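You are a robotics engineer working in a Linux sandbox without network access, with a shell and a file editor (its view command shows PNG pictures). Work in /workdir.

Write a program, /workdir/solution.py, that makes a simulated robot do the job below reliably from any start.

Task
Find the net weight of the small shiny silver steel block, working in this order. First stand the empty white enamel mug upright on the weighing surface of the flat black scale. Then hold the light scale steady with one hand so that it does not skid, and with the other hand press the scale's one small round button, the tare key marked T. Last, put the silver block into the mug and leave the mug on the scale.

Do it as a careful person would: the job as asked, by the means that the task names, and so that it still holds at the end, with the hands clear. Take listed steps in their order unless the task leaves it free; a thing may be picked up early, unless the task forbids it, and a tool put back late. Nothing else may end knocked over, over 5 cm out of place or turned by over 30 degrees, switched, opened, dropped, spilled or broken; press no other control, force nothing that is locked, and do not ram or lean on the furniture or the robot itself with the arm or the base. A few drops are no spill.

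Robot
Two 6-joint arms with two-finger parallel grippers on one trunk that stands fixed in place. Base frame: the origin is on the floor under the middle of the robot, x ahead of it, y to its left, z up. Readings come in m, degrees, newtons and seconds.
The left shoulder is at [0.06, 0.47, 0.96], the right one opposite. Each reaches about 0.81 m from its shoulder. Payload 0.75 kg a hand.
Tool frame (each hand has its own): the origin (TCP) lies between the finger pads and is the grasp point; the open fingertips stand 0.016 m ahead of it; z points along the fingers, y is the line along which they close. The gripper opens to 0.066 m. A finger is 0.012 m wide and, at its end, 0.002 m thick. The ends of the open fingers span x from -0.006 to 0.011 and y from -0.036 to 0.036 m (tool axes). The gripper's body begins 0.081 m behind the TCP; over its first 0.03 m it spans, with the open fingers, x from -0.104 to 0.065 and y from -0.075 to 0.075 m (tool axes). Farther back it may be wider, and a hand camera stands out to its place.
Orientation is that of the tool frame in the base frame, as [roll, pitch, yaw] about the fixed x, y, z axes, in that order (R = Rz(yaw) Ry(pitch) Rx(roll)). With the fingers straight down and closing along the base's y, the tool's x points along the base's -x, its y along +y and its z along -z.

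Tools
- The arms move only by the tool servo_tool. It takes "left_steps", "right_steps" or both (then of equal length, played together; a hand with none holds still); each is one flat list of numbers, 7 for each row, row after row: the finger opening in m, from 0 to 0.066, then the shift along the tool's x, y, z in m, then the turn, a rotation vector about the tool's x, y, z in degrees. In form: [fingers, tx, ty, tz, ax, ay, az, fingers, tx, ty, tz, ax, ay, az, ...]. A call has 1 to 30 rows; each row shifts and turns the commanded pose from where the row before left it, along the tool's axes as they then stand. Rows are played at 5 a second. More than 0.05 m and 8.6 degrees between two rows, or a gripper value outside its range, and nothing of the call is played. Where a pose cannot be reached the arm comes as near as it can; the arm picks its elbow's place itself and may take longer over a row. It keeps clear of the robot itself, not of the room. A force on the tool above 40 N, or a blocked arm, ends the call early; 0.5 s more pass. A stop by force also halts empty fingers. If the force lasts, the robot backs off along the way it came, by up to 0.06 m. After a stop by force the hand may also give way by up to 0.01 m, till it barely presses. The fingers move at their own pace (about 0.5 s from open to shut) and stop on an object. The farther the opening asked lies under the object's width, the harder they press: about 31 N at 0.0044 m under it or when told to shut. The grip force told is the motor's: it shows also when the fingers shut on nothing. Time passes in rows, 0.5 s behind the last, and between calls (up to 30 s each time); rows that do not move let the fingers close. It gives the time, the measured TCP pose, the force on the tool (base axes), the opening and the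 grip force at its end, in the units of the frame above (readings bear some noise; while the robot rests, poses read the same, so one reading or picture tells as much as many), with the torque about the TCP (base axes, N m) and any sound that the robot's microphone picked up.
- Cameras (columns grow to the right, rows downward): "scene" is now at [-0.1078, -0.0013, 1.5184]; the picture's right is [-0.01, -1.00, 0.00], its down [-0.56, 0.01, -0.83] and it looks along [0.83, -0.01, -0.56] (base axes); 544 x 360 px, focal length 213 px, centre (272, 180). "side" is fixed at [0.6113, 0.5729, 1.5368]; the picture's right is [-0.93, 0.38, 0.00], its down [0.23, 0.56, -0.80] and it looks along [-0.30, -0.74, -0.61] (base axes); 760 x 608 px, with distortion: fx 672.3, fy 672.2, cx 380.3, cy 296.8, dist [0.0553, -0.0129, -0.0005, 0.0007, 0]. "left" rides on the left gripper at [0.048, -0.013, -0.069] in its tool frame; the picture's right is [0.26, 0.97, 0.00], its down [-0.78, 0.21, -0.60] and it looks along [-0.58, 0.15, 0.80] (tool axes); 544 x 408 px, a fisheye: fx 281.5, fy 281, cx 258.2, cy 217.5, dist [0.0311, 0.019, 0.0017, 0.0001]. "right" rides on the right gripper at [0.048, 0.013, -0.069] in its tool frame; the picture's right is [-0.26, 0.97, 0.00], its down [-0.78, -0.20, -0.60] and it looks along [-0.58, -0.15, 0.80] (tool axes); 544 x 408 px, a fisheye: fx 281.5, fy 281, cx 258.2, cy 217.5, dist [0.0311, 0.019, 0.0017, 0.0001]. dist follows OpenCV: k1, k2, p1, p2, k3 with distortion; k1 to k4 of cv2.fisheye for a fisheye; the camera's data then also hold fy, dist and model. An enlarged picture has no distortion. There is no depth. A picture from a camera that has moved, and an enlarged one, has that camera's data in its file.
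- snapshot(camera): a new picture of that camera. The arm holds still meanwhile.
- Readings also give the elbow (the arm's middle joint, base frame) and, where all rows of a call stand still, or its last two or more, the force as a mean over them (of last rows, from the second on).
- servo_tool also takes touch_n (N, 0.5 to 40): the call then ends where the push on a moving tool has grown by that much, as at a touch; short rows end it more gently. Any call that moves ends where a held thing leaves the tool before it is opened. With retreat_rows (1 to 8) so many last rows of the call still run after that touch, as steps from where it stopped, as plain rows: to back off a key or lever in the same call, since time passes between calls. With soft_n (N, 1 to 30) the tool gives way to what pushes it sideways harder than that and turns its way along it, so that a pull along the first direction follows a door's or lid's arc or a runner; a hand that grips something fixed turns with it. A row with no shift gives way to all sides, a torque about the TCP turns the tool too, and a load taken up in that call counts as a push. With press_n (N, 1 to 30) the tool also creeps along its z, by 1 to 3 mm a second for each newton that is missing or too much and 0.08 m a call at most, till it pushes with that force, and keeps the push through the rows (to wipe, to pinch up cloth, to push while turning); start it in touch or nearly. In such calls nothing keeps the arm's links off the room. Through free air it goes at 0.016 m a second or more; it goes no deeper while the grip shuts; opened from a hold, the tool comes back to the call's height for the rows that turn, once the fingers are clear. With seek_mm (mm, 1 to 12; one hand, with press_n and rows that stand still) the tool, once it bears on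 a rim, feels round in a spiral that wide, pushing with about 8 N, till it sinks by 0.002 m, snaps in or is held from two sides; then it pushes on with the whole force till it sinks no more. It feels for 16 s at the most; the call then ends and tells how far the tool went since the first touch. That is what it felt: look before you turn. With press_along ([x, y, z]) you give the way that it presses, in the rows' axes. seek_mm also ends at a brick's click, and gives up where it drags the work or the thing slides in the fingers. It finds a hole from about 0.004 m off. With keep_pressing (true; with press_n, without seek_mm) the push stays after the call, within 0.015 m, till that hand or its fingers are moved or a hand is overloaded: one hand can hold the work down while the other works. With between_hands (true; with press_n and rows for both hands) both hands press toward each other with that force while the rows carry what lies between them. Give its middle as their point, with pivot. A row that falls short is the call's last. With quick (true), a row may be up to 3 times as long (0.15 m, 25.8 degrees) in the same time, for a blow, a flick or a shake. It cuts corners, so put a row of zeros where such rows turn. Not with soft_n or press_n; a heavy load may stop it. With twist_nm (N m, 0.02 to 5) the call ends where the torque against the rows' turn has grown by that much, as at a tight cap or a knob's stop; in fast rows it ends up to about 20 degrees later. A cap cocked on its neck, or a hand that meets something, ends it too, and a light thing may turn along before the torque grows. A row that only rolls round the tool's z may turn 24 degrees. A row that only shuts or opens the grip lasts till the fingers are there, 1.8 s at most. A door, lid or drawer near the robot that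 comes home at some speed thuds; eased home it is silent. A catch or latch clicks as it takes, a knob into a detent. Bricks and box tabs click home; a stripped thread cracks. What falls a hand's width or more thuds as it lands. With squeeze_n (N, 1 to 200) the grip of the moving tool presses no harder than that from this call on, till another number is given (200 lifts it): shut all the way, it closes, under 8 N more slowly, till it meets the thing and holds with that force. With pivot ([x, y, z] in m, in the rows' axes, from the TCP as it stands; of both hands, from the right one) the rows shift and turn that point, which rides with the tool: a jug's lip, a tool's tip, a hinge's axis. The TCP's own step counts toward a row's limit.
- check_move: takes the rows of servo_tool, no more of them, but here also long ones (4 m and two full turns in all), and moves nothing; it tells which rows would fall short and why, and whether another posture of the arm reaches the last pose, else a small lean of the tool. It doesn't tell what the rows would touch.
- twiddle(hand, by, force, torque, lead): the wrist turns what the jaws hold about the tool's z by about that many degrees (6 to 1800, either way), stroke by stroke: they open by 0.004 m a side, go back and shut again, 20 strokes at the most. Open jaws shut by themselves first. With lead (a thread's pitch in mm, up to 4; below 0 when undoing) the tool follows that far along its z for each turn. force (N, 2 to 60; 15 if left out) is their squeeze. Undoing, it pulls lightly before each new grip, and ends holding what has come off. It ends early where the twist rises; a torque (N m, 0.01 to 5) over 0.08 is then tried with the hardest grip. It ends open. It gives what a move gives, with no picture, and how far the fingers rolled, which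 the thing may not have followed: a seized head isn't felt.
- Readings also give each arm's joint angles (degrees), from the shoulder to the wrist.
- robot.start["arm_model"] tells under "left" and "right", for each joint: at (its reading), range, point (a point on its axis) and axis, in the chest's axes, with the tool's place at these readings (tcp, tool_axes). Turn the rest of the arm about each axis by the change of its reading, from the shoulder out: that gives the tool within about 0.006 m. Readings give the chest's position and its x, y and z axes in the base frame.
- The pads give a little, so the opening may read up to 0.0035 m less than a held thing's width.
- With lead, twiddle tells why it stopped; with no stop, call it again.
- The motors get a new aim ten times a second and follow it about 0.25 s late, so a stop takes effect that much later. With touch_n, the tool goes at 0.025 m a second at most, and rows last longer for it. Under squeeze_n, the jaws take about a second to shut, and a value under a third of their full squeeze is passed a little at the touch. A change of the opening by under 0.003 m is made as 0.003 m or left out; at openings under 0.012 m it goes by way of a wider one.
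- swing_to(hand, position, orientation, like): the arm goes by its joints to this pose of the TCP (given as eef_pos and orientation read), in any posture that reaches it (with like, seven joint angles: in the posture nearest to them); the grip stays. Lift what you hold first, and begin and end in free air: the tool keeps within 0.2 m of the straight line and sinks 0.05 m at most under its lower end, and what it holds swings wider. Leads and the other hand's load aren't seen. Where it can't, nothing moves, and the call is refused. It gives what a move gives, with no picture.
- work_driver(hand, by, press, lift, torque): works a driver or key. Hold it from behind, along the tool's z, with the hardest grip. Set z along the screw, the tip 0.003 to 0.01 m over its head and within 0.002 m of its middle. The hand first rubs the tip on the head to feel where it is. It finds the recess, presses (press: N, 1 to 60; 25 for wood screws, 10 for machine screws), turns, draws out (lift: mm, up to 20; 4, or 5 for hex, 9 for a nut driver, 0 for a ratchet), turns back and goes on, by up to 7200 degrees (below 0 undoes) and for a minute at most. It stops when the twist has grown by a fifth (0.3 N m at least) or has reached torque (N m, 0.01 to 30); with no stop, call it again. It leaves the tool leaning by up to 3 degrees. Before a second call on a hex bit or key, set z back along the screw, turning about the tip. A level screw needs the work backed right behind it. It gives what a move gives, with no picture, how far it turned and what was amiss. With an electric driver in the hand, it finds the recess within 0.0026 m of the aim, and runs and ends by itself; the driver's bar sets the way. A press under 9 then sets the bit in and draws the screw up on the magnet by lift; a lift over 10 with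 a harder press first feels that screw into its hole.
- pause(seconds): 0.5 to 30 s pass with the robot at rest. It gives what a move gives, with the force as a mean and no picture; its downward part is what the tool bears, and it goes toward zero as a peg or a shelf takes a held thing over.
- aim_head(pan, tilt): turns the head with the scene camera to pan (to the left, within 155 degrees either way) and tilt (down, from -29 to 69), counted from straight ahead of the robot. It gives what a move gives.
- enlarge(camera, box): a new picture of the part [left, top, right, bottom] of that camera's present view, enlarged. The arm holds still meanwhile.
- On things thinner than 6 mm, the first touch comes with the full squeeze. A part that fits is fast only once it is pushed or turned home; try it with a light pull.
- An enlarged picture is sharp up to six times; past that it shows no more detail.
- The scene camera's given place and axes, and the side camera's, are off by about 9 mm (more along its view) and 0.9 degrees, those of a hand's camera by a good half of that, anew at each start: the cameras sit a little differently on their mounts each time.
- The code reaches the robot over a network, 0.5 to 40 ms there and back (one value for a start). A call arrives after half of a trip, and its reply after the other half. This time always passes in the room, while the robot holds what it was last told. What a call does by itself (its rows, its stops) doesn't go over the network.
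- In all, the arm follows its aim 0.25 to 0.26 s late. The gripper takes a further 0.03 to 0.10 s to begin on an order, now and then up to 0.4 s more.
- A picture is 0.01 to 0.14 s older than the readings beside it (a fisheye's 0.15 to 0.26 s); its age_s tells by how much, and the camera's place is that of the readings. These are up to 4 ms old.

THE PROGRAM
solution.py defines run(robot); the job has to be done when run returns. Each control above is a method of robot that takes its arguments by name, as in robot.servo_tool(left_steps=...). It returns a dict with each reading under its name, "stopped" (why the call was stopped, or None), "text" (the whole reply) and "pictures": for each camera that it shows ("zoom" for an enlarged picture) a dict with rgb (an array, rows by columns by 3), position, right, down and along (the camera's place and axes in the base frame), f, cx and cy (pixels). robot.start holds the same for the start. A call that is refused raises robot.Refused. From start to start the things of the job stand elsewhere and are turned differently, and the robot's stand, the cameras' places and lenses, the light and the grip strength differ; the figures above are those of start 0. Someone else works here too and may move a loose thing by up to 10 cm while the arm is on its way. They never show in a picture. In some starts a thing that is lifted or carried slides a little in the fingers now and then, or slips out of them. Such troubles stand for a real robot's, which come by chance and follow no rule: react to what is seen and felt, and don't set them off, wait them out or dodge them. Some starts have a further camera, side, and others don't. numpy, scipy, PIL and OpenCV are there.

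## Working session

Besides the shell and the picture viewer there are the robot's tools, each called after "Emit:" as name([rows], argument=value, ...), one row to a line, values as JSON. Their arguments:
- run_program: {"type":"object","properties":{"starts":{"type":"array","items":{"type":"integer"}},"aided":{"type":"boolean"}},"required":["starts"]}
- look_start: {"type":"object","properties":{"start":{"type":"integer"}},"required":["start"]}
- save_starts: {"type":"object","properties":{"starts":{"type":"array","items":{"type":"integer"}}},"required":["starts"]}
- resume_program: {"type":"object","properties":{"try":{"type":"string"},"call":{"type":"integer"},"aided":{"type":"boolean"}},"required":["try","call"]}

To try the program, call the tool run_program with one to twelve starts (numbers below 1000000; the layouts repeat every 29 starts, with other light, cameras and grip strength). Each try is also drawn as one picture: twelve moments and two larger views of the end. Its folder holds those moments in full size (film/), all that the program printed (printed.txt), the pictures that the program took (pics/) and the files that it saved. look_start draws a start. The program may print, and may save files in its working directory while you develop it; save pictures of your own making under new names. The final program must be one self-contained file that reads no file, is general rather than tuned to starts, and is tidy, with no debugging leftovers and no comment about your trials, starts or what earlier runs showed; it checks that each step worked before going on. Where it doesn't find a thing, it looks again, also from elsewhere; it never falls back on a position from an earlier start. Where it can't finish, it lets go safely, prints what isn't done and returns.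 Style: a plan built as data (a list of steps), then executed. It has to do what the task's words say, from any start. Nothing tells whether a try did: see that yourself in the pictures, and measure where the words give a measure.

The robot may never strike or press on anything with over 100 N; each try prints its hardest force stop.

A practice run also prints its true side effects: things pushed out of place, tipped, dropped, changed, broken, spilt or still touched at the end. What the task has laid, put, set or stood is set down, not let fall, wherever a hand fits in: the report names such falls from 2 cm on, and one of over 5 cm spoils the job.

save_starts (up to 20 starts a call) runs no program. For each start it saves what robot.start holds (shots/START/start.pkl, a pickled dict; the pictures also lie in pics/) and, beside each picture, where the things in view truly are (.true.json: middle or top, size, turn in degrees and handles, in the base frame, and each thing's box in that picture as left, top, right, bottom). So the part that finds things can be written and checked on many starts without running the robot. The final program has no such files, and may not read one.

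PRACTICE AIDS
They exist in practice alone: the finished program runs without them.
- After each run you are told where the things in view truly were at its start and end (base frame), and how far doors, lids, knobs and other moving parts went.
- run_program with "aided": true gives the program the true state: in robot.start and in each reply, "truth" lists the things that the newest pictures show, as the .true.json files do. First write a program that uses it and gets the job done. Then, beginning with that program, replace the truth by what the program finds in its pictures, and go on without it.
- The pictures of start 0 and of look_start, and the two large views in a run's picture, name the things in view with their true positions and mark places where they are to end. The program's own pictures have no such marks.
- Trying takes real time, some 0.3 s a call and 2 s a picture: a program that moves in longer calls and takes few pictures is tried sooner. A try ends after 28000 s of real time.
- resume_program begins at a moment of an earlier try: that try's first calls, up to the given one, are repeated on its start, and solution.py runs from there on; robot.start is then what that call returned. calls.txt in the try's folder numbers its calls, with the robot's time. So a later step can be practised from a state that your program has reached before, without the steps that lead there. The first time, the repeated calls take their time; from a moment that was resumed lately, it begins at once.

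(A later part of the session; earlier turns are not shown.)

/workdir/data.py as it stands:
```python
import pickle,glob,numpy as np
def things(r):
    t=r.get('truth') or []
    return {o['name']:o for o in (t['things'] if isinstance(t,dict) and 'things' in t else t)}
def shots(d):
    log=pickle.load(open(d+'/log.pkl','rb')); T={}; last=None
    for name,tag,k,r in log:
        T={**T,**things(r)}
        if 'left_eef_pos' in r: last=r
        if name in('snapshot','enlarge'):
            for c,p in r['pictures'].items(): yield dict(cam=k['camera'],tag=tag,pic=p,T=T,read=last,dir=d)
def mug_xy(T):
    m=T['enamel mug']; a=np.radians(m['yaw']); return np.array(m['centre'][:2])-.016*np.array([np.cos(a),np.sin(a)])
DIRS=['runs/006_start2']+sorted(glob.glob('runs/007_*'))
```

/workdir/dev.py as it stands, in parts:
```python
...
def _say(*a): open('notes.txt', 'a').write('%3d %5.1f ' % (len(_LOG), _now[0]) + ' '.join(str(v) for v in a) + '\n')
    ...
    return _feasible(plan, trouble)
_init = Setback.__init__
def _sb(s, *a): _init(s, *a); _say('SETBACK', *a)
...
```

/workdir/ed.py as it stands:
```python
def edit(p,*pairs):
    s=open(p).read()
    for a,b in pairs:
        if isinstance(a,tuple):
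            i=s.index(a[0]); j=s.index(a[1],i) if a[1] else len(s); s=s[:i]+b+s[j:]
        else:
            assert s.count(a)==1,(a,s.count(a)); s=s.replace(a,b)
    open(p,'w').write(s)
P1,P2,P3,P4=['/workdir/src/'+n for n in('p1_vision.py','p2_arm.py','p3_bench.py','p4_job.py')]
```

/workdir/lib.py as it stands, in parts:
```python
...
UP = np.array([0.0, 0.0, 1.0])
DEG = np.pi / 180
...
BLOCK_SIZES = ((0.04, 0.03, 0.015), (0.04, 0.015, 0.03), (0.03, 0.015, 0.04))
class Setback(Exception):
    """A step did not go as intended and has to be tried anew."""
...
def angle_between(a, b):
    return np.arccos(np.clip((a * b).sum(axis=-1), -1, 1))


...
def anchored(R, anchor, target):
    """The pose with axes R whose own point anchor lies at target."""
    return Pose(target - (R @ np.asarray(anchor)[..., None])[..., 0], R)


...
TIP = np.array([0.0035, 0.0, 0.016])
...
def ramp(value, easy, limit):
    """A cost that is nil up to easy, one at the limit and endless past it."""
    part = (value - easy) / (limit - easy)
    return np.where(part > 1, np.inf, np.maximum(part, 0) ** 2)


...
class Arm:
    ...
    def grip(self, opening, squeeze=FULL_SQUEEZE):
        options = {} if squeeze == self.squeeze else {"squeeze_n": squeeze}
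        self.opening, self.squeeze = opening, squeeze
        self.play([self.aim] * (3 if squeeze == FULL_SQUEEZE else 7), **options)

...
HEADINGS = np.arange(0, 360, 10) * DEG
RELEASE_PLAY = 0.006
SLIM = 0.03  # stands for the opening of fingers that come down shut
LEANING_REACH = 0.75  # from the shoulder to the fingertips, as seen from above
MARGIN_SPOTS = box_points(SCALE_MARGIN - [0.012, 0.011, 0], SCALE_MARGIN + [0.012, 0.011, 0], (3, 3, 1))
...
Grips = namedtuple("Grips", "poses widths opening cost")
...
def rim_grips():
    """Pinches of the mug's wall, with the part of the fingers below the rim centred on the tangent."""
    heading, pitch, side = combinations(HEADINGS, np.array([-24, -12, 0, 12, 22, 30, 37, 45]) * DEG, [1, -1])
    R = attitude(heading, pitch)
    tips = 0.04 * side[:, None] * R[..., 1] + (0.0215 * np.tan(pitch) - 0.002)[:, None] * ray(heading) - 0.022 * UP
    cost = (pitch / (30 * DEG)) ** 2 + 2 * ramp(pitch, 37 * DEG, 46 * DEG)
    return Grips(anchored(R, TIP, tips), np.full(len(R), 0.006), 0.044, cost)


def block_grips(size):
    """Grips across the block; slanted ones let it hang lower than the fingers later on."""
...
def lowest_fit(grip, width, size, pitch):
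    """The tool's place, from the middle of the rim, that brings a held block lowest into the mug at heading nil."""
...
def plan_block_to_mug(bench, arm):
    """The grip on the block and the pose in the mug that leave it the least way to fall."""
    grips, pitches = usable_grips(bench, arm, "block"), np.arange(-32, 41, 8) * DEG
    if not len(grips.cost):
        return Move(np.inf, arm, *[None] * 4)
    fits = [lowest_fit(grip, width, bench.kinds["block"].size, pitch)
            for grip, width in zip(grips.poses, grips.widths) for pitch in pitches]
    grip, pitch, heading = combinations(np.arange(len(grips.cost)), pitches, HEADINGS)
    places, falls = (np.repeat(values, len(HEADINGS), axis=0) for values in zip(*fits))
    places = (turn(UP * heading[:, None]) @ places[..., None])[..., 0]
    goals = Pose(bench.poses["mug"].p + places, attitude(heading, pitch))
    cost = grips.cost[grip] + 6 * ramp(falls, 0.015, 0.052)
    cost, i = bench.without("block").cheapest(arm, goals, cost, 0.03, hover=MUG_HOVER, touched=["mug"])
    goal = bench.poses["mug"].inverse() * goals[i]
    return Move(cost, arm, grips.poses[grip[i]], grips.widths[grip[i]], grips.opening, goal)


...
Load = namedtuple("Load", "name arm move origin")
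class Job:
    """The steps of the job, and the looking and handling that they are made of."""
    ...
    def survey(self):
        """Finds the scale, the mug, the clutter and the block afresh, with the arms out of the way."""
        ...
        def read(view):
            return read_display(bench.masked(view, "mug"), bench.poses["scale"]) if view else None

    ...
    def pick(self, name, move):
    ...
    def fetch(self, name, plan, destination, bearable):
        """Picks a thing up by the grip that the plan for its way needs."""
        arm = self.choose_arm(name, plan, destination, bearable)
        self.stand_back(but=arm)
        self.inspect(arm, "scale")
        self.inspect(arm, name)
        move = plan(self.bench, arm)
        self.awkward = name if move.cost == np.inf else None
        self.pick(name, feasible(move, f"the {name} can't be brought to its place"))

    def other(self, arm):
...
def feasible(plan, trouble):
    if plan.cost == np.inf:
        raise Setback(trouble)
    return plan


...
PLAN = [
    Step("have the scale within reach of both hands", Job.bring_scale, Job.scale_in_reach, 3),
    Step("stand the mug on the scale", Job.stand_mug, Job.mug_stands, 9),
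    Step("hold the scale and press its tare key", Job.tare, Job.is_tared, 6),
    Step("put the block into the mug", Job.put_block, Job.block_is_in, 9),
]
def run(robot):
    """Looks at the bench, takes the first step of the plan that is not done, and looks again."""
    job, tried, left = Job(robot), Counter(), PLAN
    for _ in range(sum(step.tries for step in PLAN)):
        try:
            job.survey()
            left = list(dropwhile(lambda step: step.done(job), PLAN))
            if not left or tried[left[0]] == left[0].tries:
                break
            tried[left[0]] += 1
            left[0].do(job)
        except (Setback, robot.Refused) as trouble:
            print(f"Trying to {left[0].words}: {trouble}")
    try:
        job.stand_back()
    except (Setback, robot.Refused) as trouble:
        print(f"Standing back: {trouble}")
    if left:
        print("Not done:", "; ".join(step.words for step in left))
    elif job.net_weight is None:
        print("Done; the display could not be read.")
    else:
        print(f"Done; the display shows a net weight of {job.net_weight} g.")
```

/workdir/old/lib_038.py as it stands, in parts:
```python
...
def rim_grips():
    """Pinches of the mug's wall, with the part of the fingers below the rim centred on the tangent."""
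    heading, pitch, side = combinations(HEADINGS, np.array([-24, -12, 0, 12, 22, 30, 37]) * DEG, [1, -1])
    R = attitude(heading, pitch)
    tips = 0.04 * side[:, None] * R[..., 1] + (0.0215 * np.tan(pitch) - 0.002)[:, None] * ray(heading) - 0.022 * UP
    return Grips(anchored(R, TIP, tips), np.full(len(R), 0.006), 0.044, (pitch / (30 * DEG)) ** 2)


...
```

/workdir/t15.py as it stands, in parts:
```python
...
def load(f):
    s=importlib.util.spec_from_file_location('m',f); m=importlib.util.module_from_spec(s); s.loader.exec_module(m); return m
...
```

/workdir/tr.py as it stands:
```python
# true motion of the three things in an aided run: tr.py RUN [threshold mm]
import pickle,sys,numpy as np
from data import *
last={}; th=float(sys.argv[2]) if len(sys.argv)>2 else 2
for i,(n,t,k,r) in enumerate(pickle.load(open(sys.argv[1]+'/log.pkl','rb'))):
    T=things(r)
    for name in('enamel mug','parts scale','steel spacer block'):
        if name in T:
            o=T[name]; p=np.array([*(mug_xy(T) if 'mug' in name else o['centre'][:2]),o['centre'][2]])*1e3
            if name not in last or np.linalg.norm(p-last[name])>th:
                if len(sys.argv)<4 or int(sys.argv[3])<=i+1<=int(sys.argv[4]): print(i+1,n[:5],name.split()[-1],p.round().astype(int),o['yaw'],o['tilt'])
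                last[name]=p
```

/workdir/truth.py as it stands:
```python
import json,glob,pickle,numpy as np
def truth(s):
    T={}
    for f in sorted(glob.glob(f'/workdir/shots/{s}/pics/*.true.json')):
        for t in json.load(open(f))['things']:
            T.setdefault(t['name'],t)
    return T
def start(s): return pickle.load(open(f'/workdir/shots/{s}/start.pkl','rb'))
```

```bash
cd /workdir; cp -r src old/src_ctx11a; python - <<'E'
from ed import *
edit(P3, ('np.array([-24, -12, 0, 12, 22, 30, 37, 45]) * DEG', 'np.array([-24, -12, 0, 12, 22, 30, 37]) * DEG'),
 ('''    cost = (pitch / (30 * DEG)) ** 2 + 2 * ramp(pitch, 37 * DEG, 46 * DEG)
    return Grips(anchored(R, TIP, tips), np.full(len(R), 0.006), 0.044, cost)''',
  '''    return Grips(anchored(R, TIP, tips), np.full(len(R), 0.006), 0.044, (pitch / (30 * DEG)) ** 2)'''))
E
./mk dev; cp lib.py /tmp/v4.py
export OMP_NUM_THREADS=1 OPENBLAS_NUM_THREADS=1
(UPTO=mug MOVED=mug timeout 560 python sim.py /tmp/v4.py 25 11 15 17 18 24 9 > /tmp/v4a.txt 2>&1 &
UPTO=mug MOVED=none timeout 560 python sim.py /tmp/v4.py 25 12 15 17 18 24 9 > /tmp/v4b.txt 2>&1; wait); wc -l /tmp/v4[ab].txt; grep -hE '!|Error' /tmp/v4[ab].txt | sort -n
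```

```text
1593 lib.py
 125 /tmp/v4a.txt
 125 /tmp/v4b.txt
 250 total
18  !place rm4.3(t0) lm2.9(t37)
```

```bash
cd /workdir; grep -n "self.load\b\|\.load\b" src/p4_job.py | cut -c1-140; python - <<'E'
import pickle,glob,os,numpy as np
for d in sorted(glob.glob('runs/0[2-9][0-9]_*')):
    if not os.path.exists(d+'/log.pkl'): continue
    L=[e for e in pickle.load(open(d+'/log.pkl','rb')) if e[0]=='servo_tool']
    for side in('left','right'):
        S=[(k[side+'_steps'][0],r[side+'_width'],k.get('squeeze_n')) for n,_,k,r in L if side+'_steps' in k]
        i=1
        while i<len(S):
            if S[i][0]==0 and S[i-1][0]>0.05 and S[i][1]>0.01 and not S[i][2]:
                w=[]
                while i<len(S) and S[i][0]==0: w.append(S[i][1]*1e3); i+=1
                if np.ptp(w)>0.8: print(d,side,np.round(w,1))
            i+=1
E
```

```text
19:        self.head_aim = self.overview = self.load = self.awkward = self.net_weight = None
214:        arm.travel(backed_off(self.bench.poses[name] * relative, hover), None if self.load else WIDE)
251:        self.load = Load(name, arm, move, goal)
255:        name, arm, move, _ = self.load
260:        if not self.load:
262:        name, arm, move, _ = self.load
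268:        name, arm, move, _ = self.load
275:        name, arm, move, origin = self.load
286:        name, arm, _, origin = self.load
296:        arm = self.load.arm
298:        self.load = None
334:        if self.load and self.load.arm.width > 0.0005:
336:        self.load = None
447:        _, arm, move, _ = self.load
454:        self.load = None
runs/023_start70 left [29.3  0.   0. ]
runs/023_start70 left [29.3  0.   0. ]
runs/024_start141 left [29.4  0.   0. ]
runs/025_start159 left [29.4  0.   0. ]
runs/025_start165 left [22.8  3.8  3.7]
runs/026_start174 left [29.3  0.   0.   0. ]
runs/026_start176 left [29.4  0.   0.   0. ]
runs/027_start179 left [29.4  0.   0.   0. ]
runs/028_start188 left [29.4  0.   0.   0. ]
runs/029_start155 left [29.4  0.   0.   0. ]
runs/029_start155 left [29.4  0.   0.   0. ]
```

```bash
cd /workdir; python - <<'E'
from ed import *
edit(P4, ('''        self.load = Load(name, arm, move, goal)
        self.check_load()

    def check_load(self):
        name, arm, move, _ = self.load
        if not -0.0045 < arm.width - move.width < 0.008:
''','''        self.load = Load(name, arm, move, goal)
        self.check_load(slack=0.0045)
        self.load = Load(name, arm, move._replace(width=arm.width), goal)

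    def check_load(self, slack=0.002):
        """A thing that tilts in the fingers, or leaves them, lets them shut farther."""
        name, arm, move, _ = self.load
        if not -slack < arm.width - move.width < 0.008:
'''))
edit(P3, ('''    cost = grips.cost[grip] + 6 * ramp(falls, 0.015, 0.052)
''','''    cost = grips.cost[grip] + 15 * ramp(falls, 0.015, 0.0735) + 20 * (falls > 0.052)
'''), ('np.arange(-32, 41, 8) * DEG', 'np.arange(-32, 49, 8) * DEG'))
E
./mk dev; cp lib.py /tmp/v5.py; grep -n "MUG_DEPTH\b.*=" src/p1_vision.py
cat > t21.py <<'E'
import sys; sys.argv=['x','/tmp/v5.py']; from sim import *
g=m.block_grips(m.BLOCK_SIZES[0])
for i in range(len(g.cost)):
    if i>=12: break
    print(i,'t%d'%(m.angle_between(g.poses.R[i][:,2],-m.UP)/m.DEG),'w%.0f'%(g.widths[i]*1e3),[('%.0f'%(1e3*m.lowest_fit(g.poses[i],g.widths[i],m.BLOCK_SIZES[0],p*m.DEG)[1])) for p in range(-32,57,8)])
E
python t21.py
```

```text
1595 lib.py
30:MUG_OUTER, MUG_INNER, MUG_HEIGHT, MUG_DEPTH = 0.043, 0.039, 0.08, 0.0765Traceback (most recent call last):
  File "/workdir/t21.py", line 2, in <module>
    g=m.block_grips(m.BLOCK_SIZES[0])
  File "/tmp/v5.py", line 921, in block_grips
    widths, opening = size[1 - quarter % 2], min(size[1] + 0.028, WIDE)
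                      ~~~~^^^^^^^^^^^^^^^^^
TypeError: only integer scalar arrays can be converted to a scalar index
```

```bash
cd /workdir; sed -i 's/m.BLOCK_SIZES\[0\]/m.BLOCKS_ON_BENCH[0].size/g' t21.py; python t21.py; grep -n "BLOCK_SIZES" src/*.py
```

```text
0 t39 w30 ['53', '47', '43', '35', '35', '34', '35', '38', '42', '45', '51', '57']
1 t24 w30 ['54', '50', '45', '38', '38', '38', '37', '41', '43', '50', '54', '57']
2 t0 w30 ['55', '49', '45', '41', '40', '41', '41', '45', '49', '53', '58', '63']
3 t24 w30 ['49', '45', '41', '38', '38', '38', '39', '44', '50', '55', '61', '65']
4 t37 w30 ['46', '42', '39', '36', '37', '35', '39', '43', '48', '55', '59', '64']
5 t50 w30 ['45', '40', '38', '33', '35', '33', '36', '42', '48', '53', '59', '64']
6 t39 w40 ['58', '52', '47', '45', '44', '45', '45', '45', '49', '53', '56', '60']
7 t24 w40 ['58', '54', '50', '48', '48', '47', '46', '49', '51', '53', '57', '60']
8 t0 w40 ['59', '55', '52', '50', '50', '50', '50', '51', '55', '60', '63', '65']
9 t24 w40 ['55', '51', '48', '47', '48', '46', '48', '50', '54', '60', '63', '67']
10 t37 w40 ['51', '49', '47', '45', '46', '44', '47', '49', '54', '59', '62', '66']
11 t50 w40 ['50', '47', '45', '43', '43', '44', '45', '48', '52', '56', '61', '66']
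src/p1_vision.py:31:BLOCK_SIZES = ((0.04, 0.03, 0.015), (0.04, 0.015, 0.03), (0.03, 0.015, 0.04))
src/p1_vision.py:163:BLOCKS_ON_BENCH = [block_kind(size, "dull", 1) for size in BLOCK_SIZES]
src/p1_vision.py:164:BLOCKS_ON_SCALE = [block_kind(size, "light", -1) for size in BLOCK_SIZES]
src/p3_bench.py:265:            return -np.array([*middle, rim]), MUG_DEPTH - rim + block[:, 2].mean() - BLOCK_SIZES[0][2] / 2
```

```bash
cd /workdir; sed 's/np.arange(-32, 49, 8)/np.arange(-32, 41, 8)/' lib.py > /tmp/v6.py
export OMP_NUM_THREADS=1 OPENBLAS_NUM_THREADS=1
(timeout 570 python sim.py /tmp/v5.py 8 0 24 18 > /tmp/v5a.txt 2>&1; timeout 300 python sim.py /tmp/v5.py 8 5 24 18 >> /tmp/v5a.txt 2>&1) &
(timeout 570 python sim.py /tmp/v6.py 8 0 24 18 > /tmp/v6a.txt 2>&1; timeout 300 python sim.py /tmp/v6.py 8 5 24 18 >> /tmp/v6a.txt 2>&1); wait; paste -d'\n' /tmp/v5a.txt /tmp/v6a.txt | uniq | cut -c1-130
```

```text
24  rm3.5(t21) lm2.9(t37) T3 lb6.7(t39)
24  rm3.5(t21) lm2.9(t37) T3 lb7.4(t39)
18  rm4.2(t0) lm2.9(t37) T6 lb27.3(t0)
24 mug by [42. 88.] rm4.5(t37) lm2.7(t37) T3 lb5.8(t39)
18 mug by [ 60. -15.] rm4.4(t0) lm3.0(t37) T6 rb1.1(t37) lb6.0(t39)
24 block by [  4. -52.] rm4.1(t22) lm4.0(t37) T3 lb6.5(t39)
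24 block by [  4. -52.] rm4.1(t22) lm4.0(t37) T3 lb7.9(t39)
18 block by [19. 98.] rm4.8(t0) lm2.7(t37) T6 rb1.9(t50) lb5.9(t39)
24 scale by [ 2. 50.] rm3.6(t30) lm2.0(t37) T5 lb5.5(t39)
18 scale by [-17. -52.] rm1.8(t37) T6 rb11.2(t37)
24  rm3.4(t22) lm3.8(t37) T3 lb6.4(t39)
24  rm3.4(t22) lm3.8(t37) T3 lb6.5(t39)
18  rm4.2(t0) lm3.3(t36) T6 lb9.0(t37)
24 mug by [46.  1.] rm3.1(t30) lm3.3(t37) T3 lb6.5(t39)
24 mug by [46.  1.] rm3.1(t30) lm3.3(t37) T3 lb7.1(t39)
18 mug by [34. 52.] rm4.6(t12) lm2.1(t37) T6 lb7.7(t37)
24 block by [20. 80.] rm3.4(t29) lm3.6(t37) T3 lb6.7(t39)
24 block by [20. 80.] rm3.4(t29) lm3.6(t37) T3 lb8.9(t39)
18 block by [41. 36.] rm4.4(t0) lm3.0(t37) T6 lb27.6(t24)
24 scale by [ 1. 62.] rm3.4(t29) lm1.7(t37) T5 lb5.2(t39)
18 scale by [30. 27.] rm2.1(t12) lm2.6(t37) T6 rb1.1(t37) lb6.1(t39)
24 mug by [ 75. -40.] rm3.2(t29) lm5.0(t37) T3 lb6.5(t39)
24 mug by [ 75. -40.] rm3.2(t29) lm5.0(t37) T3 lb8.8(t39)
18 mug by [ 13. -78.] rm6.7(t37) T6 lb6.9(t37)
24 block by [53. 41.] rm3.3(t22) lm5.1(t37) T3 lb6.9(t39)
24 block by [53. 41.] rm3.3(t22) lm5.1(t37) T3 lb10.1(t24)
18 block by [25. 95.] rm4.3(t0) lm3.1(t37) T6 rb2.3(t50) lb5.8(t40)
24 scale by [-47. -69.] rm7.3(t21) lm8.0(t37) T2 lb6.5(t39)
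24 scale by [-47. -69.] rm7.3(t21) lm8.0(t37) T2 lb6.8(t39)
18 scale by [ 7. 74.] rm1.5(t12) lm1.1(t29) T6 lb5.0(t24)
24  rm3.5(t30) lm4.1(t37) T3 lb6.6(t39)
24  rm3.5(t30) lm4.1(t37) T3 lb7.5(t39)
18  rm4.9(t0) lm2.2(t37) T6 lb8.4(t37)
24 mug by [-39. -63.] rm3.0(t21) lm2.7(t37) T3 lb6.1(t39)
18 mug by [ 87. -48.] rm4.9(t12) lm2.3(t37) T6 lb9.2(t37)
24 block by [ 22. -41.] rm4.4(t21) lm3.8(t37) T3 lb6.9(t39)
24 block by [ 22. -41.] rm4.4(t21) lm3.8(t37) T3 lb8.8(t24)
18 block by [-22. -50.] rm6.5(t37) T6 lb7.0(t39)
18 block by [-22. -50.] rm6.5(t37) T6 lb7.1(t39)
24 scale by [-31.  91.] push0.5 rm3.0(t22) lm1.3(t29) T6 lb4.0(t39)
18 scale by [-20.  38.] rm3.1(t0) lm1.6(t37) T6 lb5.1(t37)
24  rm2.9(t21) lm3.8(t37) T3 lb6.4(t39)
18  rm4.9(t0) lm3.6(t37) T6 rb1.1(t37) lb5.5(t39)
```

```bash
cd /workdir; python - <<'E'
from ed import *
edit(P3, ('np.arange(-32, 49, 8) * DEG','np.arange(-32, 41, 8) * DEG'),
 ('+ 20 * (falls > 0.052)','+ LAST_RESORT * (falls > 0.052)'),
 ('''RELEASE_PLAY = 0.006
''','''RELEASE_PLAY = 0.006
LAST_RESORT = 20  # a move that costs this much is made only if a hand-over doesn't help
'''))
edit(P4, ('''        self.awkward = name if move.cost == np.inf else None
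        self.pick(name, feasible(move, f"the {name} can't be brought to its place"))
''','''        self.awkward = name if move.cost >= (np.inf if self.awkward == name else LAST_RESORT) else None
        if self.awkward:
            raise Setback(f"the {name} can't be brought to its place")
        self.pick(name, move)
'''))
s=open('dev.py').read()
s=s.replace("_init = Setback.__init__","""_pick = Job.pick
def _pk2(j, name, plan):
    _say('  plan pick', name, '%.1f' % plan.cost, 'goal t%d' % (angle_between(plan.goal.R[:, 2], -UP) / DEG), 'grip t%d' % (angle_between(plan.grip.R[:, 2], -UP) / DEG)); return _pick(j, name, plan)
Job.pick = _pk2
_init = Setback.__init__""")
open('dev.py','w').write(s)
E
./mk dev; cp lib.py /tmp/v7.py; (./simall /tmp/v7.py 8 1 6 v7 > /tmp/v7.out 2>&1 &) ; sleep 1; echo started
```

```text
1598 lib.py
started
```

Emit:
run_program(starts=[1033,1032], aided=true)

```text
start 1033: the program ran to its end; ended at 282 s after 201 calls; force stops 0; side effects: none; picture: runs/040_start1033/film.png
truly, at the start (base frame, m): enamel mug middle [0.441, -0.182, 0.94], turned -120.0 degrees; parts scale pan top [0.539, 0.027, 0.918], turned 155.0 degrees; parts scale middle [0.547, 0.043, 0.909], turned 155.0 degrees; parts scale tare button middle [0.534, 0.144, 0.919], slid to -0.0 (shut 0.0, open 0.002); steel spacer block middle [0.373, 0.083, 0.907], turned -39.0 degrees; dial gauge plunger middle [0.6, -0.34, 1.054], slid to -0.0 (shut 0.0, open 0.03); tinned lug on a board middle [0.45, -0.42, 0.911], turned -90.0 degrees
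truly, at the end (base frame, m): enamel mug middle [0.523, 0.0, 0.958], turned -151.0 degrees; parts scale pan top [0.54, 0.027, 0.918], turned 155.0 degrees; parts scale middle [0.548, 0.043, 0.909], turned 155.0 degrees; parts scale tare button middle [0.535, 0.145, 0.919], slid to -0.0 (shut 0.0, open 0.002); steel spacer block middle [0.551, -0.006, 0.942], turned 129.0 degrees; powder coated bracket middle [0.39, 0.5, 0.917], turned 100.0 degrees; tinned lug on a board middle [0.45, -0.42, 0.911], turned -90.0 degrees; gummed carburetor middle [0.47, 0.6, 0.926], turned 105.0 degrees; wire splice with sleeve middle [0.45, -0.6, 0.907], turned 100.0 degrees; dial gauge plunger middle [0.6, -0.34, 1.054], slid to -0.0 (shut 0.0, open 0.03); solder spool middle [0.55, -0.453, 0.914], turned -90.0 degrees; dial gauge stand middle [0.613, -0.34, 0.995], turned -90.0 degrees; finishing rag middle [0.583, 0.314, 0.902], its own corners [[0.663, 0.278, 0.901], [0.659, 0.278, 0.903], [0.51, 0.281, 0.901], [0.507, 0.284, 0.901]], 55% lying open
truly, parts that move: parts scale tare button slides from 0 (shut) to 2 (open) mm: -0 at the start, -0 to 1.5 on the way, -0 at the end; dial gauge plunger slides from 0 (shut) to 30 (open) mm: -0 at the start, -0 to -0 on the way, -0 at the end; paint shaker switch turns from 0 (shut) to 50 (open) degrees: -0 at the start, -0 to -0 on the way, -0 at the end; screwdriver drawer slides from 0 (shut) to 328 (open) mm: -0 at the start, -0 to -0 on the way, -0 at the end; soldering station dial turns from 0 (shut) to 200 (open) degrees: 0 at the start, 0 to 0 on the way, 0 at the end; paint shaker cradle turns from -40 (shut) to 40 (open) degrees: -40 at the start, -40 to -40 on the way, -40 at the end; tape drawer slides from 0 (shut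) to 328 (open) mm: 0 at the start, 0 to 0 on the way, 0 at the end; ultrasonic cleaner switch turns from 0 (shut) to 50 (open) degrees: -0 at the start, -0 to -0 on the way, -0 at the end
Trying to stand the mug on the scale: the mug is not where it was
Done; the display shows a net weight of 140 g.

start 1032: the program ran to its end; ended at 254 s after 189 calls; force stops 0; side effects: none; picture: runs/040_start1032/film.png
truly, at the start (base frame, m): enamel mug middle [0.411, -0.183, 0.94], turned -75.0 degrees; parts scale pan top [0.515, 0.079, 0.918], turned 99.0 degrees; parts scale middle [0.533, 0.082, 0.909], turned 99.0 degrees; parts scale tare button middle [0.609, 0.15, 0.919], slid to -0.0 (shut 0.0, open 0.002); steel spacer block middle [0.388, -0.066, 0.907], turned 157.0 degrees; powder coated bracket middle [0.39, 0.45, 0.917], turned 100.0 degrees; gummed carburetor middle [0.47, 0.55, 0.926], turned 105.0 degrees; finishing rag middle [0.583, 0.264, 0.902], its own corners [[0.663, 0.229, 0.901], [0.659, 0.229, 0.903], [0.51, 0.231, 0.901], [0.507, 0.234, 0.901]], 55% lying open; rusty coat hook middle [0.45, 0.8, 0.919], turned 110.0 degrees
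truly, at the end (base frame, m): enamel mug middle [0.497, 0.062, 0.958], turned -120.0 degrees; parts scale pan top [0.515, 0.079, 0.918], turned 99.0 degrees; parts scale middle [0.533, 0.082, 0.909], turned 99.0 degrees; parts scale tare button middle [0.609, 0.15, 0.919], slid to -0.0 (shut 0.0, open 0.002); steel spacer block middle [0.51, 0.063, 0.942], turned -78.0 degrees; powder coated bracket middle [0.39, 0.45, 0.917], turned 100.0 degrees; tinned lug on a board middle [0.45, -0.47, 0.911], turned -90.0 degrees; gummed carburetor middle [0.47, 0.55, 0.926], turned 105.0 degrees; wire splice with sleeve middle [0.45, -0.65, 0.907], turned 100.0 degrees; dial gauge plunger middle [0.6, -0.39, 1.054], slid to -0.0 (shut 0.0, open 0.03); solder spool middle [0.55, -0.502, 0.914], turned -90.0 degrees; dial gauge stand middle [0.613, -0.39, 0.995], turned -90.0 degrees
truly, parts that move: parts scale tare button slides from 0 (shut) to 2 (open) mm: -0 at the start, -0 to 1.9 on the way, -0 at the end; dial gauge plunger slides from 0 (shut) to 30 (open) mm: -0 at the start, -0 to -0 on the way, -0 at the end; paint shaker switch turns from 0 (shut) to 50 (open) degrees: -0 at the start, -0 to -0 on the way, -0 at the end; tape drawer slides from 0 (shut) to 328 (open) mm: 0 at the start, 0 to 0 on the way, 0 at the end; paint shaker cradle turns from -40 (shut) to 40 (open) degrees: -40 at the start, -40 to -40 on the way, -40 at the end; screwdriver drawer slides from 0 (shut) to 328 (open) mm: -0 at the start, -0 to -0 on the way, -0 at the end; soldering station dial turns from 0 (shut) to 200 (open) degrees: 0 at the start, 0 to 0 on the way, 0 at the end; ultrasonic cleaner switch turns from 0 (shut) to 50 (open) degrees: -0 at the start, -0 to -0 on the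 way, -0 at the end
Done; the display shows a net weight of 140 g.
```

```bash
cd /workdir; ./nv runs/040_start1033 | grep -vE 'plan Move' | sed -n 1,50p | cut -c1-130; python tr.py runs/040_start1033 4; python t20.py | grep ^040
```

```text
 9 5.3 SURVEY scale [ 3.9 -4.9 0. ] -0.8 mug [ 4. -6.7 -0.2] 6.0 block [ 2.8 -2.7 1.3] -0.8 end 0.8
 14 12.8 MEASURE r scale ok scale [3.8 3. 3.4] -1.8 mug [3.9 1.3 3.2] 6.0 block [2.7 5.2 4.7] -0.8
 20 20.0 MEASURE r mug ok scale [3.8 3. 3.4] -1.8 mug [ 1.9 -0.2 -5.6] 6.0 block [2.7 5.2 4.7] -0.8
 20 20.0 plan pick mug 4.2 goal t0 grip t0
 26 29.1 MEASURE r mug FAILED scale [ 7.2 2.6 -5.9] -1.8 mug [ 10.3 87.4 -14.9] -3.0 block [ 6. 4.8 -4.6] -0.8
 26 29.1 SETBACK the mug is not where it was
 35 35.8 SURVEY scale [ 4.3 -4.9 0. ] -0.8 mug [ 5.1 -8.7 -0.2] 6.0 block [ 3.1 -2.7 1.3] -0.7 end 3.6
 40 43.2 MEASURE r scale ok scale [-0.1 5. 1.7] -1.0 mug [0.7 1.2 1.4] 6.0 block [-1.2 7.2 3. ] -0.7
 46 49.7 MEASURE r mug ok scale [-0.1 5. 1.7] -1.0 mug [-0. -0.6 -5.5] 6.0 block [-1.2 7.2 3. ] -0.7
 46 49.7 plan pick mug 6.2 goal t37 grip t37
 52 57.0 MEASURE r mug ok scale [-0.1 5. 1.7] -1.0 mug [-2.5 0.7 -2.6] -0.0 block [-1.2 7.2 3. ] -0.7
 53 58.5 grip r (0.044,) w 0.0441 0.2 
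 58 63.9 grip r (0,) w 0.0049 26.5 
 65 71.2 READ place scale head 0.90 167 off 1
 72 77.7 grip r (0.028900000000000002,) w 0.0293 0.3 
 80 84.2 SURVEY scale [ 4. -4.8 0. ] -0.9 mug [ 4.3 -3.8 -0.3] 3.0 block [ 2.5 -2.8 1.3] -0.7 end 5.8
 85 90.8 MEASURE r scale ok scale [-1.6 5.1 0.9] -1.1 mug [-1.2 6.1 0.5] 3.0 block [-3. 7.1 2.2] -0.7
 94 102.7 MEASURE l scale ok scale [-1.5 -1.6 2.4] -0.6 mug [-1.2 -0.6 2.1] 3.0 block [-2.9 0.4 3.7] -0.7
 94 102.7 plan Tare 5.7 right True
103 114.9 MEASURE r scale ok scale [-2. 6.1 1.5] -0.8 mug [-1.7 7.2 1.2] 3.0 block [-3.4 8.2 2.8] -0.7
104 114.9 READ place mug hand 1.00 88 off 2
107 114.9 READ place mug head None
112 117.6 MEASURE r scale ok scale [-2.8 6.7 1.7] -0.7 mug [-2.4 7.7 1.3] 3.0 block [-4.2 8.7 3. ] -0.7
114 117.6 READ place mug head None
125 128.5 MEASURE l scale ok scale [-1.9 -0.5 0.2] -0.9 mug [-1.6 0.5 -0.1] 3.0 block [-3.3 1.5 1.5] -0.7
126 128.5 READ place mug hand 1.00 22 off 2
129 128.5 READ place mug head None
134 131.5 MEASURE l scale ok scale [-1.6 -1. 1.5] -0.6 mug [-1.3 0.1 1.2] 3.0 block [-3.1 1.1 2.8] -0.7
136 131.5 READ place mug head None
138 133.4 grip l (0,) w 0.0 20.1 
142 140.1 grip r (0, 2) w 0.0426 1.5 
143 141.1 READ hold True w 0.0399 bear -20.1 scale [548. 43. 918.]
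146 144.4 !! servo_tool None : click
146 144.4 READ press l True miss [ 0.4 0.7 -2.3] bear -2.4 F [6.7, -4.1, 9.2] scale [548. 43. 918.]
148 146.5 READ hold True w 0.0395 bear -19.9 scale [548. 43. 918.]
149 147.8 grip r (0.066,) w 0.0661 0.0 
161 160.5 SURVEY scale [ 3.8 -4.3 0. ] -1.0 mug [ 3.9 -4.5 -0.4] 3.0 block [ 2.4 -2.8 1.3] -0.7 end 9.5
167 167.2 MEASURE l scale ok scale [-1.5 1.5 1.1] -1.1 mug [-1.4 1.3 0.7] 3.0 block [-2.8 3. 2.4] -0.7
167 167.2 READ weigh 0 scale [548. 43. 918.]
175 173.6 SURVEY scale [ 3.7 -4.3 0. ] -1.0 mug [ 3.9 -4.4 -0.4] 3.0 block [ 2.5 -2.8 1.3] -0.7 end 11.2
180 184.4 MEASURE r scale ok scale [-3.2 5.7 0.8] -1.2 mug [-3. 5.7 0.4] 3.0 block [-4.4 7.3 2.1] -0.7
186 188.8 MEASURE r block ok scale [-3.2 5.7 0.8] -1.2 mug [-3. 5.7 0.4] 3.0 block [-2.8 7.9 -2.8] -0.3
186 188.8 plan pick block 1.2 goal t37 grip t37
192 193.1 MEASURE r block ok scale [-3.2 5.7 0.8] -1.2 mug [-3. 5.7 0.4] 3.0 block [-6.1 10.3 -0.2] -0.8
194 193.1 READ place mug head 1.00 30 off 1
196 194.5 grip r ((0.057999999999999996),) w 0.0581 0.1 
201 199.8 grip r (0,) w 0.0395 25.6 
206 203.5 READ place scale head 0.86 127 off 1
215 212.8 grip r (0.0635,) w 0.0635 0.1 
224 225.3 MEASURE l scale ok scale [-1. 0. 2.5] -0.9 mug [-0.8 -0. 2. ] 3.0 block [-1.7 2.4 3. ] -1.0
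1 swing mug [ 449 -168  940] -120.0 0
1 swing scale [547  43 909] 155.0 0
1 swing block [373  83 907] -39.0 0
22 servo mug [ 447 -219  940] -120.0 0
23 pause mug [ 444 -256  940] -120.0 0
58 servo mug [ 451 -252  940] -128.0 1
59 servo mug [ 450 -256  980] -127.0 2
60 servo mug [ 461 -220  989] -129.0 2
61 servo mug [ 486 -142  985] -135.0 2
62 servo mug [510 -66 983] -141.0 2
63 servo mug [536  11 981] -148.0 3
67 servo mug [533   8 960] -148.0 2
69 servo mug [537  13 959] -148.0 1
73 servo mug [535   9 958] -150.0 0
202 servo block [372  82 940] -39.0 2
203 servo block [374  69 955] -34.0 0
204 servo block [376  12 959] -9.0 0
208 servo block [374   4 934] -8.0 0
209 servo block [376   7 923] -9.0 0
210 servo block [378  11 921] -9.0 1
211 servo block [375  10 915] -8.0 0
213 servo block [377  14 912] -9.0 0
215 servo block [377  12 907] -9.0 0
247 servo block [ 514   25 1049] 139.0 83
248 servo block [ 529   13 1045] 143.0 84
253 servo block [ 538    8 1020] 143.0 84
254 servo block [544   2 997] 142.0 83
255 servo block [550  -4 978] 142.0 84
256 servo block [553  -5 975] 141.0 85
257 servo block [550  -4 968] 142.0 83
259 servo block [554  -7 970] 141.0 84
260 servo block [551  -6 942] 129.0 90
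040_1032 l t30 g23 4.8/0 4.8/2 4.8/3 4.5/2
040_1032 r t36 g22 6.1/1 5.8/1 5.8/2 5.8/3 5.8/4 5.8/2 6.1/1 6.1/0
040_1033 r t37 g26 4.9/1 4.9/2 4.9/3 4.9/2 4.9/1 4.9/0
```

```bash
cd /workdir; python - <<'E'
from ed import *
edit(P4, ('''    for _ in range(sum(step.tries for step in PLAN)):
        try:
            job.survey()
            left = list(dropwhile(lambda step: step.done(job), PLAN))
            if not left or tried[left[0]] == left[0].tries:
                break
            tried[left[0]] += 1
            left[0].do(job)
        except (Setback, robot.Refused) as trouble:
            print(f"Trying to {left[0].words}: {trouble}")
''','''    while left and tried[left[0]] <= left[0].tries:
        try:
            job.survey()
            left = list(dropwhile(lambda step: step.done(job), PLAN))
            if left and tried[left[0]] < left[0].tries:
                left[0].do(job)
        except (Setback, robot.Refused) as trouble:
            print(f"Trying to {left[0].words}: {trouble}")
        tried.update(left[:1])
'''))
E
./mk final; cmp lib.py solution.py && echo same; awk 'length>120' solution.py; python -m pyflakes solution.py 2>&1 | head; cp lib.py old/lib_041.py; cat src/p1_vision.py | sed -n 1,260p
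```

```text
1597 lib.py
same
python3.13: No module named pyflakes
"""Weighs a steel block in a mug: mug onto the scale, hold the scale and tare it, block into the mug.

The head camera finds the things roughly; the hand that is about to touch one measures it again with
its own camera. Hand poses are chosen by search against a model of the arms and of the bench.
Lengths are in metres and angles in radians, in the base frame unless said otherwise.
"""
from collections import Counter, namedtuple
from copy import copy
from itertools import dropwhile, product

import cv2
import numpy as np
from scipy.ndimage import distance_transform_edt, gaussian_filter1d, map_coordinates
from scipy.spatial import cKDTree
from scipy.spatial.transform import Rotation

UP = np.array([0.0, 0.0, 1.0])
DEG = np.pi / 180
CORNERS = np.array([[1, 1, 0], [-1, 1, 0], [-1, -1, 0], [1, -1, 0]])
BENCH_Z = 0.90
WORK_MIDDLE = np.array([0.48, 0.05, BENCH_Z])
WORK_SPAN = (0.26, 0.42)

# A thing's own frame lies in the middle of its top; the mug's x points along its handle.
SCALE_SIZE = np.array([0.17, 0.22, 0.018])
SCALE_PAN = np.array([0.0, 0.018, 0.0])
SCALE_KEY = np.array([0.055, -0.086, 0.003])
SCALE_MARGIN = np.array([-0.056, -0.084, 0.0])
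SCALE_DISPLAY = np.array([0.0, -0.086, 0.0003])
MUG_OUTER, MUG_INNER, MUG_HEIGHT, MUG_DEPTH = 0.043, 0.039, 0.08, 0.0765
BLOCK_SIZES = ((0.04, 0.03, 0.015), (0.04, 0.015, 0.03), (0.03, 0.015, 0.04))


class Setback(Exception):
    """A step did not go as intended and has to be tried anew."""


# ---------------------------------------------------------------------------------------- geometry

def turn(vector):
    return Rotation.from_rotvec(vector).as_matrix()


def turn_of(matrix):
    return Rotation.from_matrix(matrix).as_rotvec()


def unit(v):
    return v / (np.linalg.norm(v, axis=-1, keepdims=True) + 1e-12)


def ray(angle):
    return np.stack([np.cos(angle), np.sin(angle), np.zeros_like(angle)], axis=-1)


def bearing(v):
    return np.arctan2(v[..., 1], v[..., 0])


def angle_between(a, b):
    return np.arccos(np.clip((a * b).sum(axis=-1), -1, 1))


def apart(a, b):
    """The distance between points as seen from above."""
    return np.linalg.norm((a - b)[..., :2], axis=-1)


class Pose:
    """A place and three axes, or a stack of them."""

    def __init__(self, p=(0, 0, 0), R=np.eye(3)):
        self.p, self.R = np.array(p, float), np.array(R, float)

    def __call__(self, points):
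        moved = np.asarray(points) @ np.swapaxes(self.R, -1, -2)
        return moved + (self.p[:, None] if self.p.ndim == 2 and moved.ndim == 3 else self.p)

    def __mul__(self, other):
        return Pose(self(other.p), self.R @ other.R)

    def __getitem__(self, index):
        return Pose(self.p[index], self.R[index])

    def inverse(self):
        return Pose(-self.R.T @ self.p, self.R.T)

    def shifted(self, by):
        return Pose(self.p + by, self.R)

    def nudged(self, x):
        return Pose(self.p + x[:3], turn(x[3:]) @ self.R)

    @property
    def yaw(self):
        return bearing(self.R[..., 0])


def level(p, yaw):
    return Pose(p, turn(UP * yaw))


def anchored(R, anchor, target):
    """The pose with axes R whose own point anchor lies at target."""
    return Pose(target - (R @ np.asarray(anchor)[..., None])[..., 0], R)


def combinations(*axes):
    """Every combination of the axes' values, as one flat array for each axis."""
    return [grid.ravel() for grid in np.meshgrid(*axes, indexing="ij")]


def lattice(*axes):
    return np.stack(np.meshgrid(*axes, indexing="ij"), axis=-1)


def box_points(low, high, counts=(2, 2, 2)):
    return lattice(*map(np.linspace, np.broadcast_to(low, 3), high, counts)).reshape(-1, 3)


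def box_distance(local, middle, half):
    q = np.abs(local - middle) - half
    return np.linalg.norm(np.maximum(q, 0), axis=-1) + np.minimum(q.max(axis=-1), 0)


# ------------------------------------------------------------------------------------------ vision

# An outline of a model: a step (sign 1: higher outside, -1: higher inside) or a ridge (sign 0) of at
# least the given contrast in one of a view's maps.
Edge = namedtuple("Edge", "channel sign contrast points outward along")
# A kind of thing is sought at these yaws and in these steps; that share of its visible outline has to fit, and it
# may stand askew by about that tilt.
Kind = namedtuple("Kind", "size edges yaws step share tilt")
Fit = namedtuple("Fit", "pose share count covariance")


def rounded_box(length, width, radius, step, middle=(0, 0, 0)):
    """Points on a level rounded rectangle, with their outward and running directions."""
    points, outward = [], []
    corners = CORNERS * [length / 2 - radius, width / 2 - radius, 0]
    for i, corner in enumerate(corners):
        side = corners[(i + 1) % 4] - corner
        on_arc, on_side = int(radius * np.pi / 2 / step), int(np.linalg.norm(side) / step)
        places = [(i + (k + 0.5) / on_arc, 0) for k in range(on_arc)]
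        places += [(i + 1, (k + 1) / (on_side + 1)) for k in range(on_side)]
        for quarters, part in places:
            outward.append(ray(quarters * np.pi / 2))
            points.append(corner + part * side + radius * outward[-1])
    return np.array(points) + middle, np.array(outward), np.cross(UP, outward)


def block_kind(size, channel, sign):
    outline = Edge(channel, sign, 0.03, *rounded_box(size[0] - 0.0006, size[1] - 0.0006, 0, 0.003))
    return Kind(np.array(size), [outline], np.arange(0, 180, 10) * DEG, 0.0015, 0.65, 0.002)


SCALE = Kind(SCALE_SIZE,
             [Edge("warm", 1, 0.03, *rounded_box(0.168, 0.218, 0.02, 0.004, (0, 0, -0.0015))),
              Edge("light", -1, 0.03, *rounded_box(0.0602, 0.0242, 0, 0.003, SCALE_DISPLAY))],
             np.arange(0, 180, 4) * DEG, 0.004, 0.6, 0.002)
MUG = Kind(np.array([2 * MUG_OUTER, 2 * MUG_OUTER, MUG_HEIGHT]),
           [Edge("blue", 0, 0.016, *rounded_box(0.086, 0.086, MUG_OUTER, 0.003))], np.zeros(1), 0.002, 0.82, 0.03)
BLOCKS_ON_BENCH = [block_kind(size, "dull", 1) for size in BLOCK_SIZES]
BLOCKS_ON_SCALE = [block_kind(size, "light", -1) for size in BLOCK_SIZES]


def camera_of(picture):
    return Pose(picture["position"], np.column_stack([picture[axis] for axis in ("right", "down", "along")]))


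class View:
    """A picture as maps that bring out the things: tops that mirror the ceiling are less warm than wood."""

    def __init__(self, picture, camera):
        self.lens, self.camera = picture, camera
        rgb = cv2.GaussianBlur(picture["rgb"].astype(np.float32), (0, 0), 0.8) + 8
        red, green, blue = np.moveaxis(rgb, -1, 0)
        warm, light = np.log(red / blue), rgb.mean(axis=2) / 255
        self.maps = {"warm": warm, "light": light, "dull": warm - 0.2 * light, "red": np.log(red / green),
                     "blue": np.log(2 * blue / (red + green)), "clear": np.ones_like(red)}

    def copy(self):
        twin = copy(self)
        twin.maps = {**self.maps, "clear": self.maps["clear"].copy()}
        return twin

    def project(self, points):
        x, y, z = np.moveaxis((np.asarray(points) - self.camera.p) @ self.camera.R, -1, 0)
        lens = self.lens
        if lens.get("model") == "fisheye":
            r = np.hypot(x, y) + 1e-12
            angle = np.arctan2(r, z)
            gain = angle * np.polyval([*lens["dist"][3::-1], 1.0], angle ** 2) / r
        else:
            gain = 1 / np.maximum(z, 1e-3)
        return np.stack([lens["cx"] + lens["f"] * x * gain, lens["cy"] + lens.get("fy", lens["f"]) * y * gain], axis=-1)

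    def sample(self, channel, pixels):
        """A map's values at a two-dimensional array of pixels; NaN where the view is hidden."""
        u, v = np.moveaxis(np.clip(pixels - 0.5, -1e4, 1e4).astype(np.float32), -1, 0)
        values, clear = (cv2.remap(self.maps[name], u, v, cv2.INTER_LINEAR) for name in (channel, "clear"))
        return np.where(clear > 0.99, values, np.nan)

    def at(self, channel, points):
        return self.sample(channel, self.project(points))

    def hide(self, points):
        """Leaves out the part of the picture that the hull of these points covers."""
        hull = cv2.convexHull(np.clip(self.project(points), -1e4, 1e4).astype(np.int32))
        cv2.fillConvexPoly(self.maps["clear"], hull, 0)
        cv2.polylines(self.maps["clear"], [hull], True, 0, 5)


def agreement(edge, inner, on, outer):
    """How well samples across an edge agree with it, from 0 to 1; hidden ones count a little."""
    contrast = edge.sign * (outer - inner) if edge.sign else on - (inner + outer) / 2
    return np.nan_to_num(np.clip(contrast / (4 * edge.contrast), 0, 1), nan=0.25)


def likely_poses(view, kind, middle, span, yaws, allowed=None):
    """The level poses at allowed places around middle at which the kind's outline matches the picture best."""
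    edge, step = kind.edges[0], kind.step
    pad = int(np.linalg.norm(edge.points, axis=1).max() / step) + 4
    rows, columns = (int(s / step) for s in span)
    ground = middle + step * lattice(np.arange(-rows - pad, rows + pad + 1),
                                     np.arange(-columns - pad, columns + pad + 1), [0])[:, :, 0]
    plan = view.at(edge.channel, ground + UP * edge.points[0, 2])

    def window(offset):
        i, j = np.round(offset[:2] / step).astype(int) + pad
        return plan[i:i + 2 * rows + 1, j:j + 2 * columns + 1]

    every = slice(None, None, len(edge.points) // 50 + 1)
    scores = np.array([
        sum(agreement(edge, *(window(point + k * step * out) for k in (-2, 0, 2)))
            for point, out in zip(edge.points[every] @ R.T, edge.outward[every] @ R.T))
        for R in (turn(UP * yaw) for yaw in yaws)])
    places = ground[pad:-pad, pad:-pad]
    if allowed:
        scores *= allowed(places)
    for _ in range(3):
        k, i, j = np.unravel_index(scores.argmax(), scores.shape)
        if scores[k, i, j] > 0:
            yield level(places[i, j], yaws[k])
        scores[:, max(i - 6, 0):i + 7, max(j - 6, 0):j + 7] = 0


def trace(view, edge, pose, reach):
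    """Seeks the edge up to reach pixels to either side of where the pose puts it."""
    pixels = view.project(pose(edge.points))
    run = unit(view.project(pose(edge.points + 1e-4 * edge.along)) - pixels)
    normal = run[:, ::-1] * [1, -1]
    out = view.project(pose(edge.points + 1e-4 * edge.outward)) - pixels
    normal *= np.sign((out * normal).sum(axis=1))[:, None]
    steps = np.arange(-reach - 3, reach + 3.1, 0.5)
    across = pixels[:, None] + steps[:, None] * normal[:, None]
    profile = np.mean([view.sample(edge.channel, across + k * run[:, None]) for k in (-1.5, 0, 1.5)], axis=0)
    if edge.sign:
        response = 2 * edge.sign * gaussian_filter1d(profile, 1.5, axis=1, order=1, truncate=3)
    else:
```

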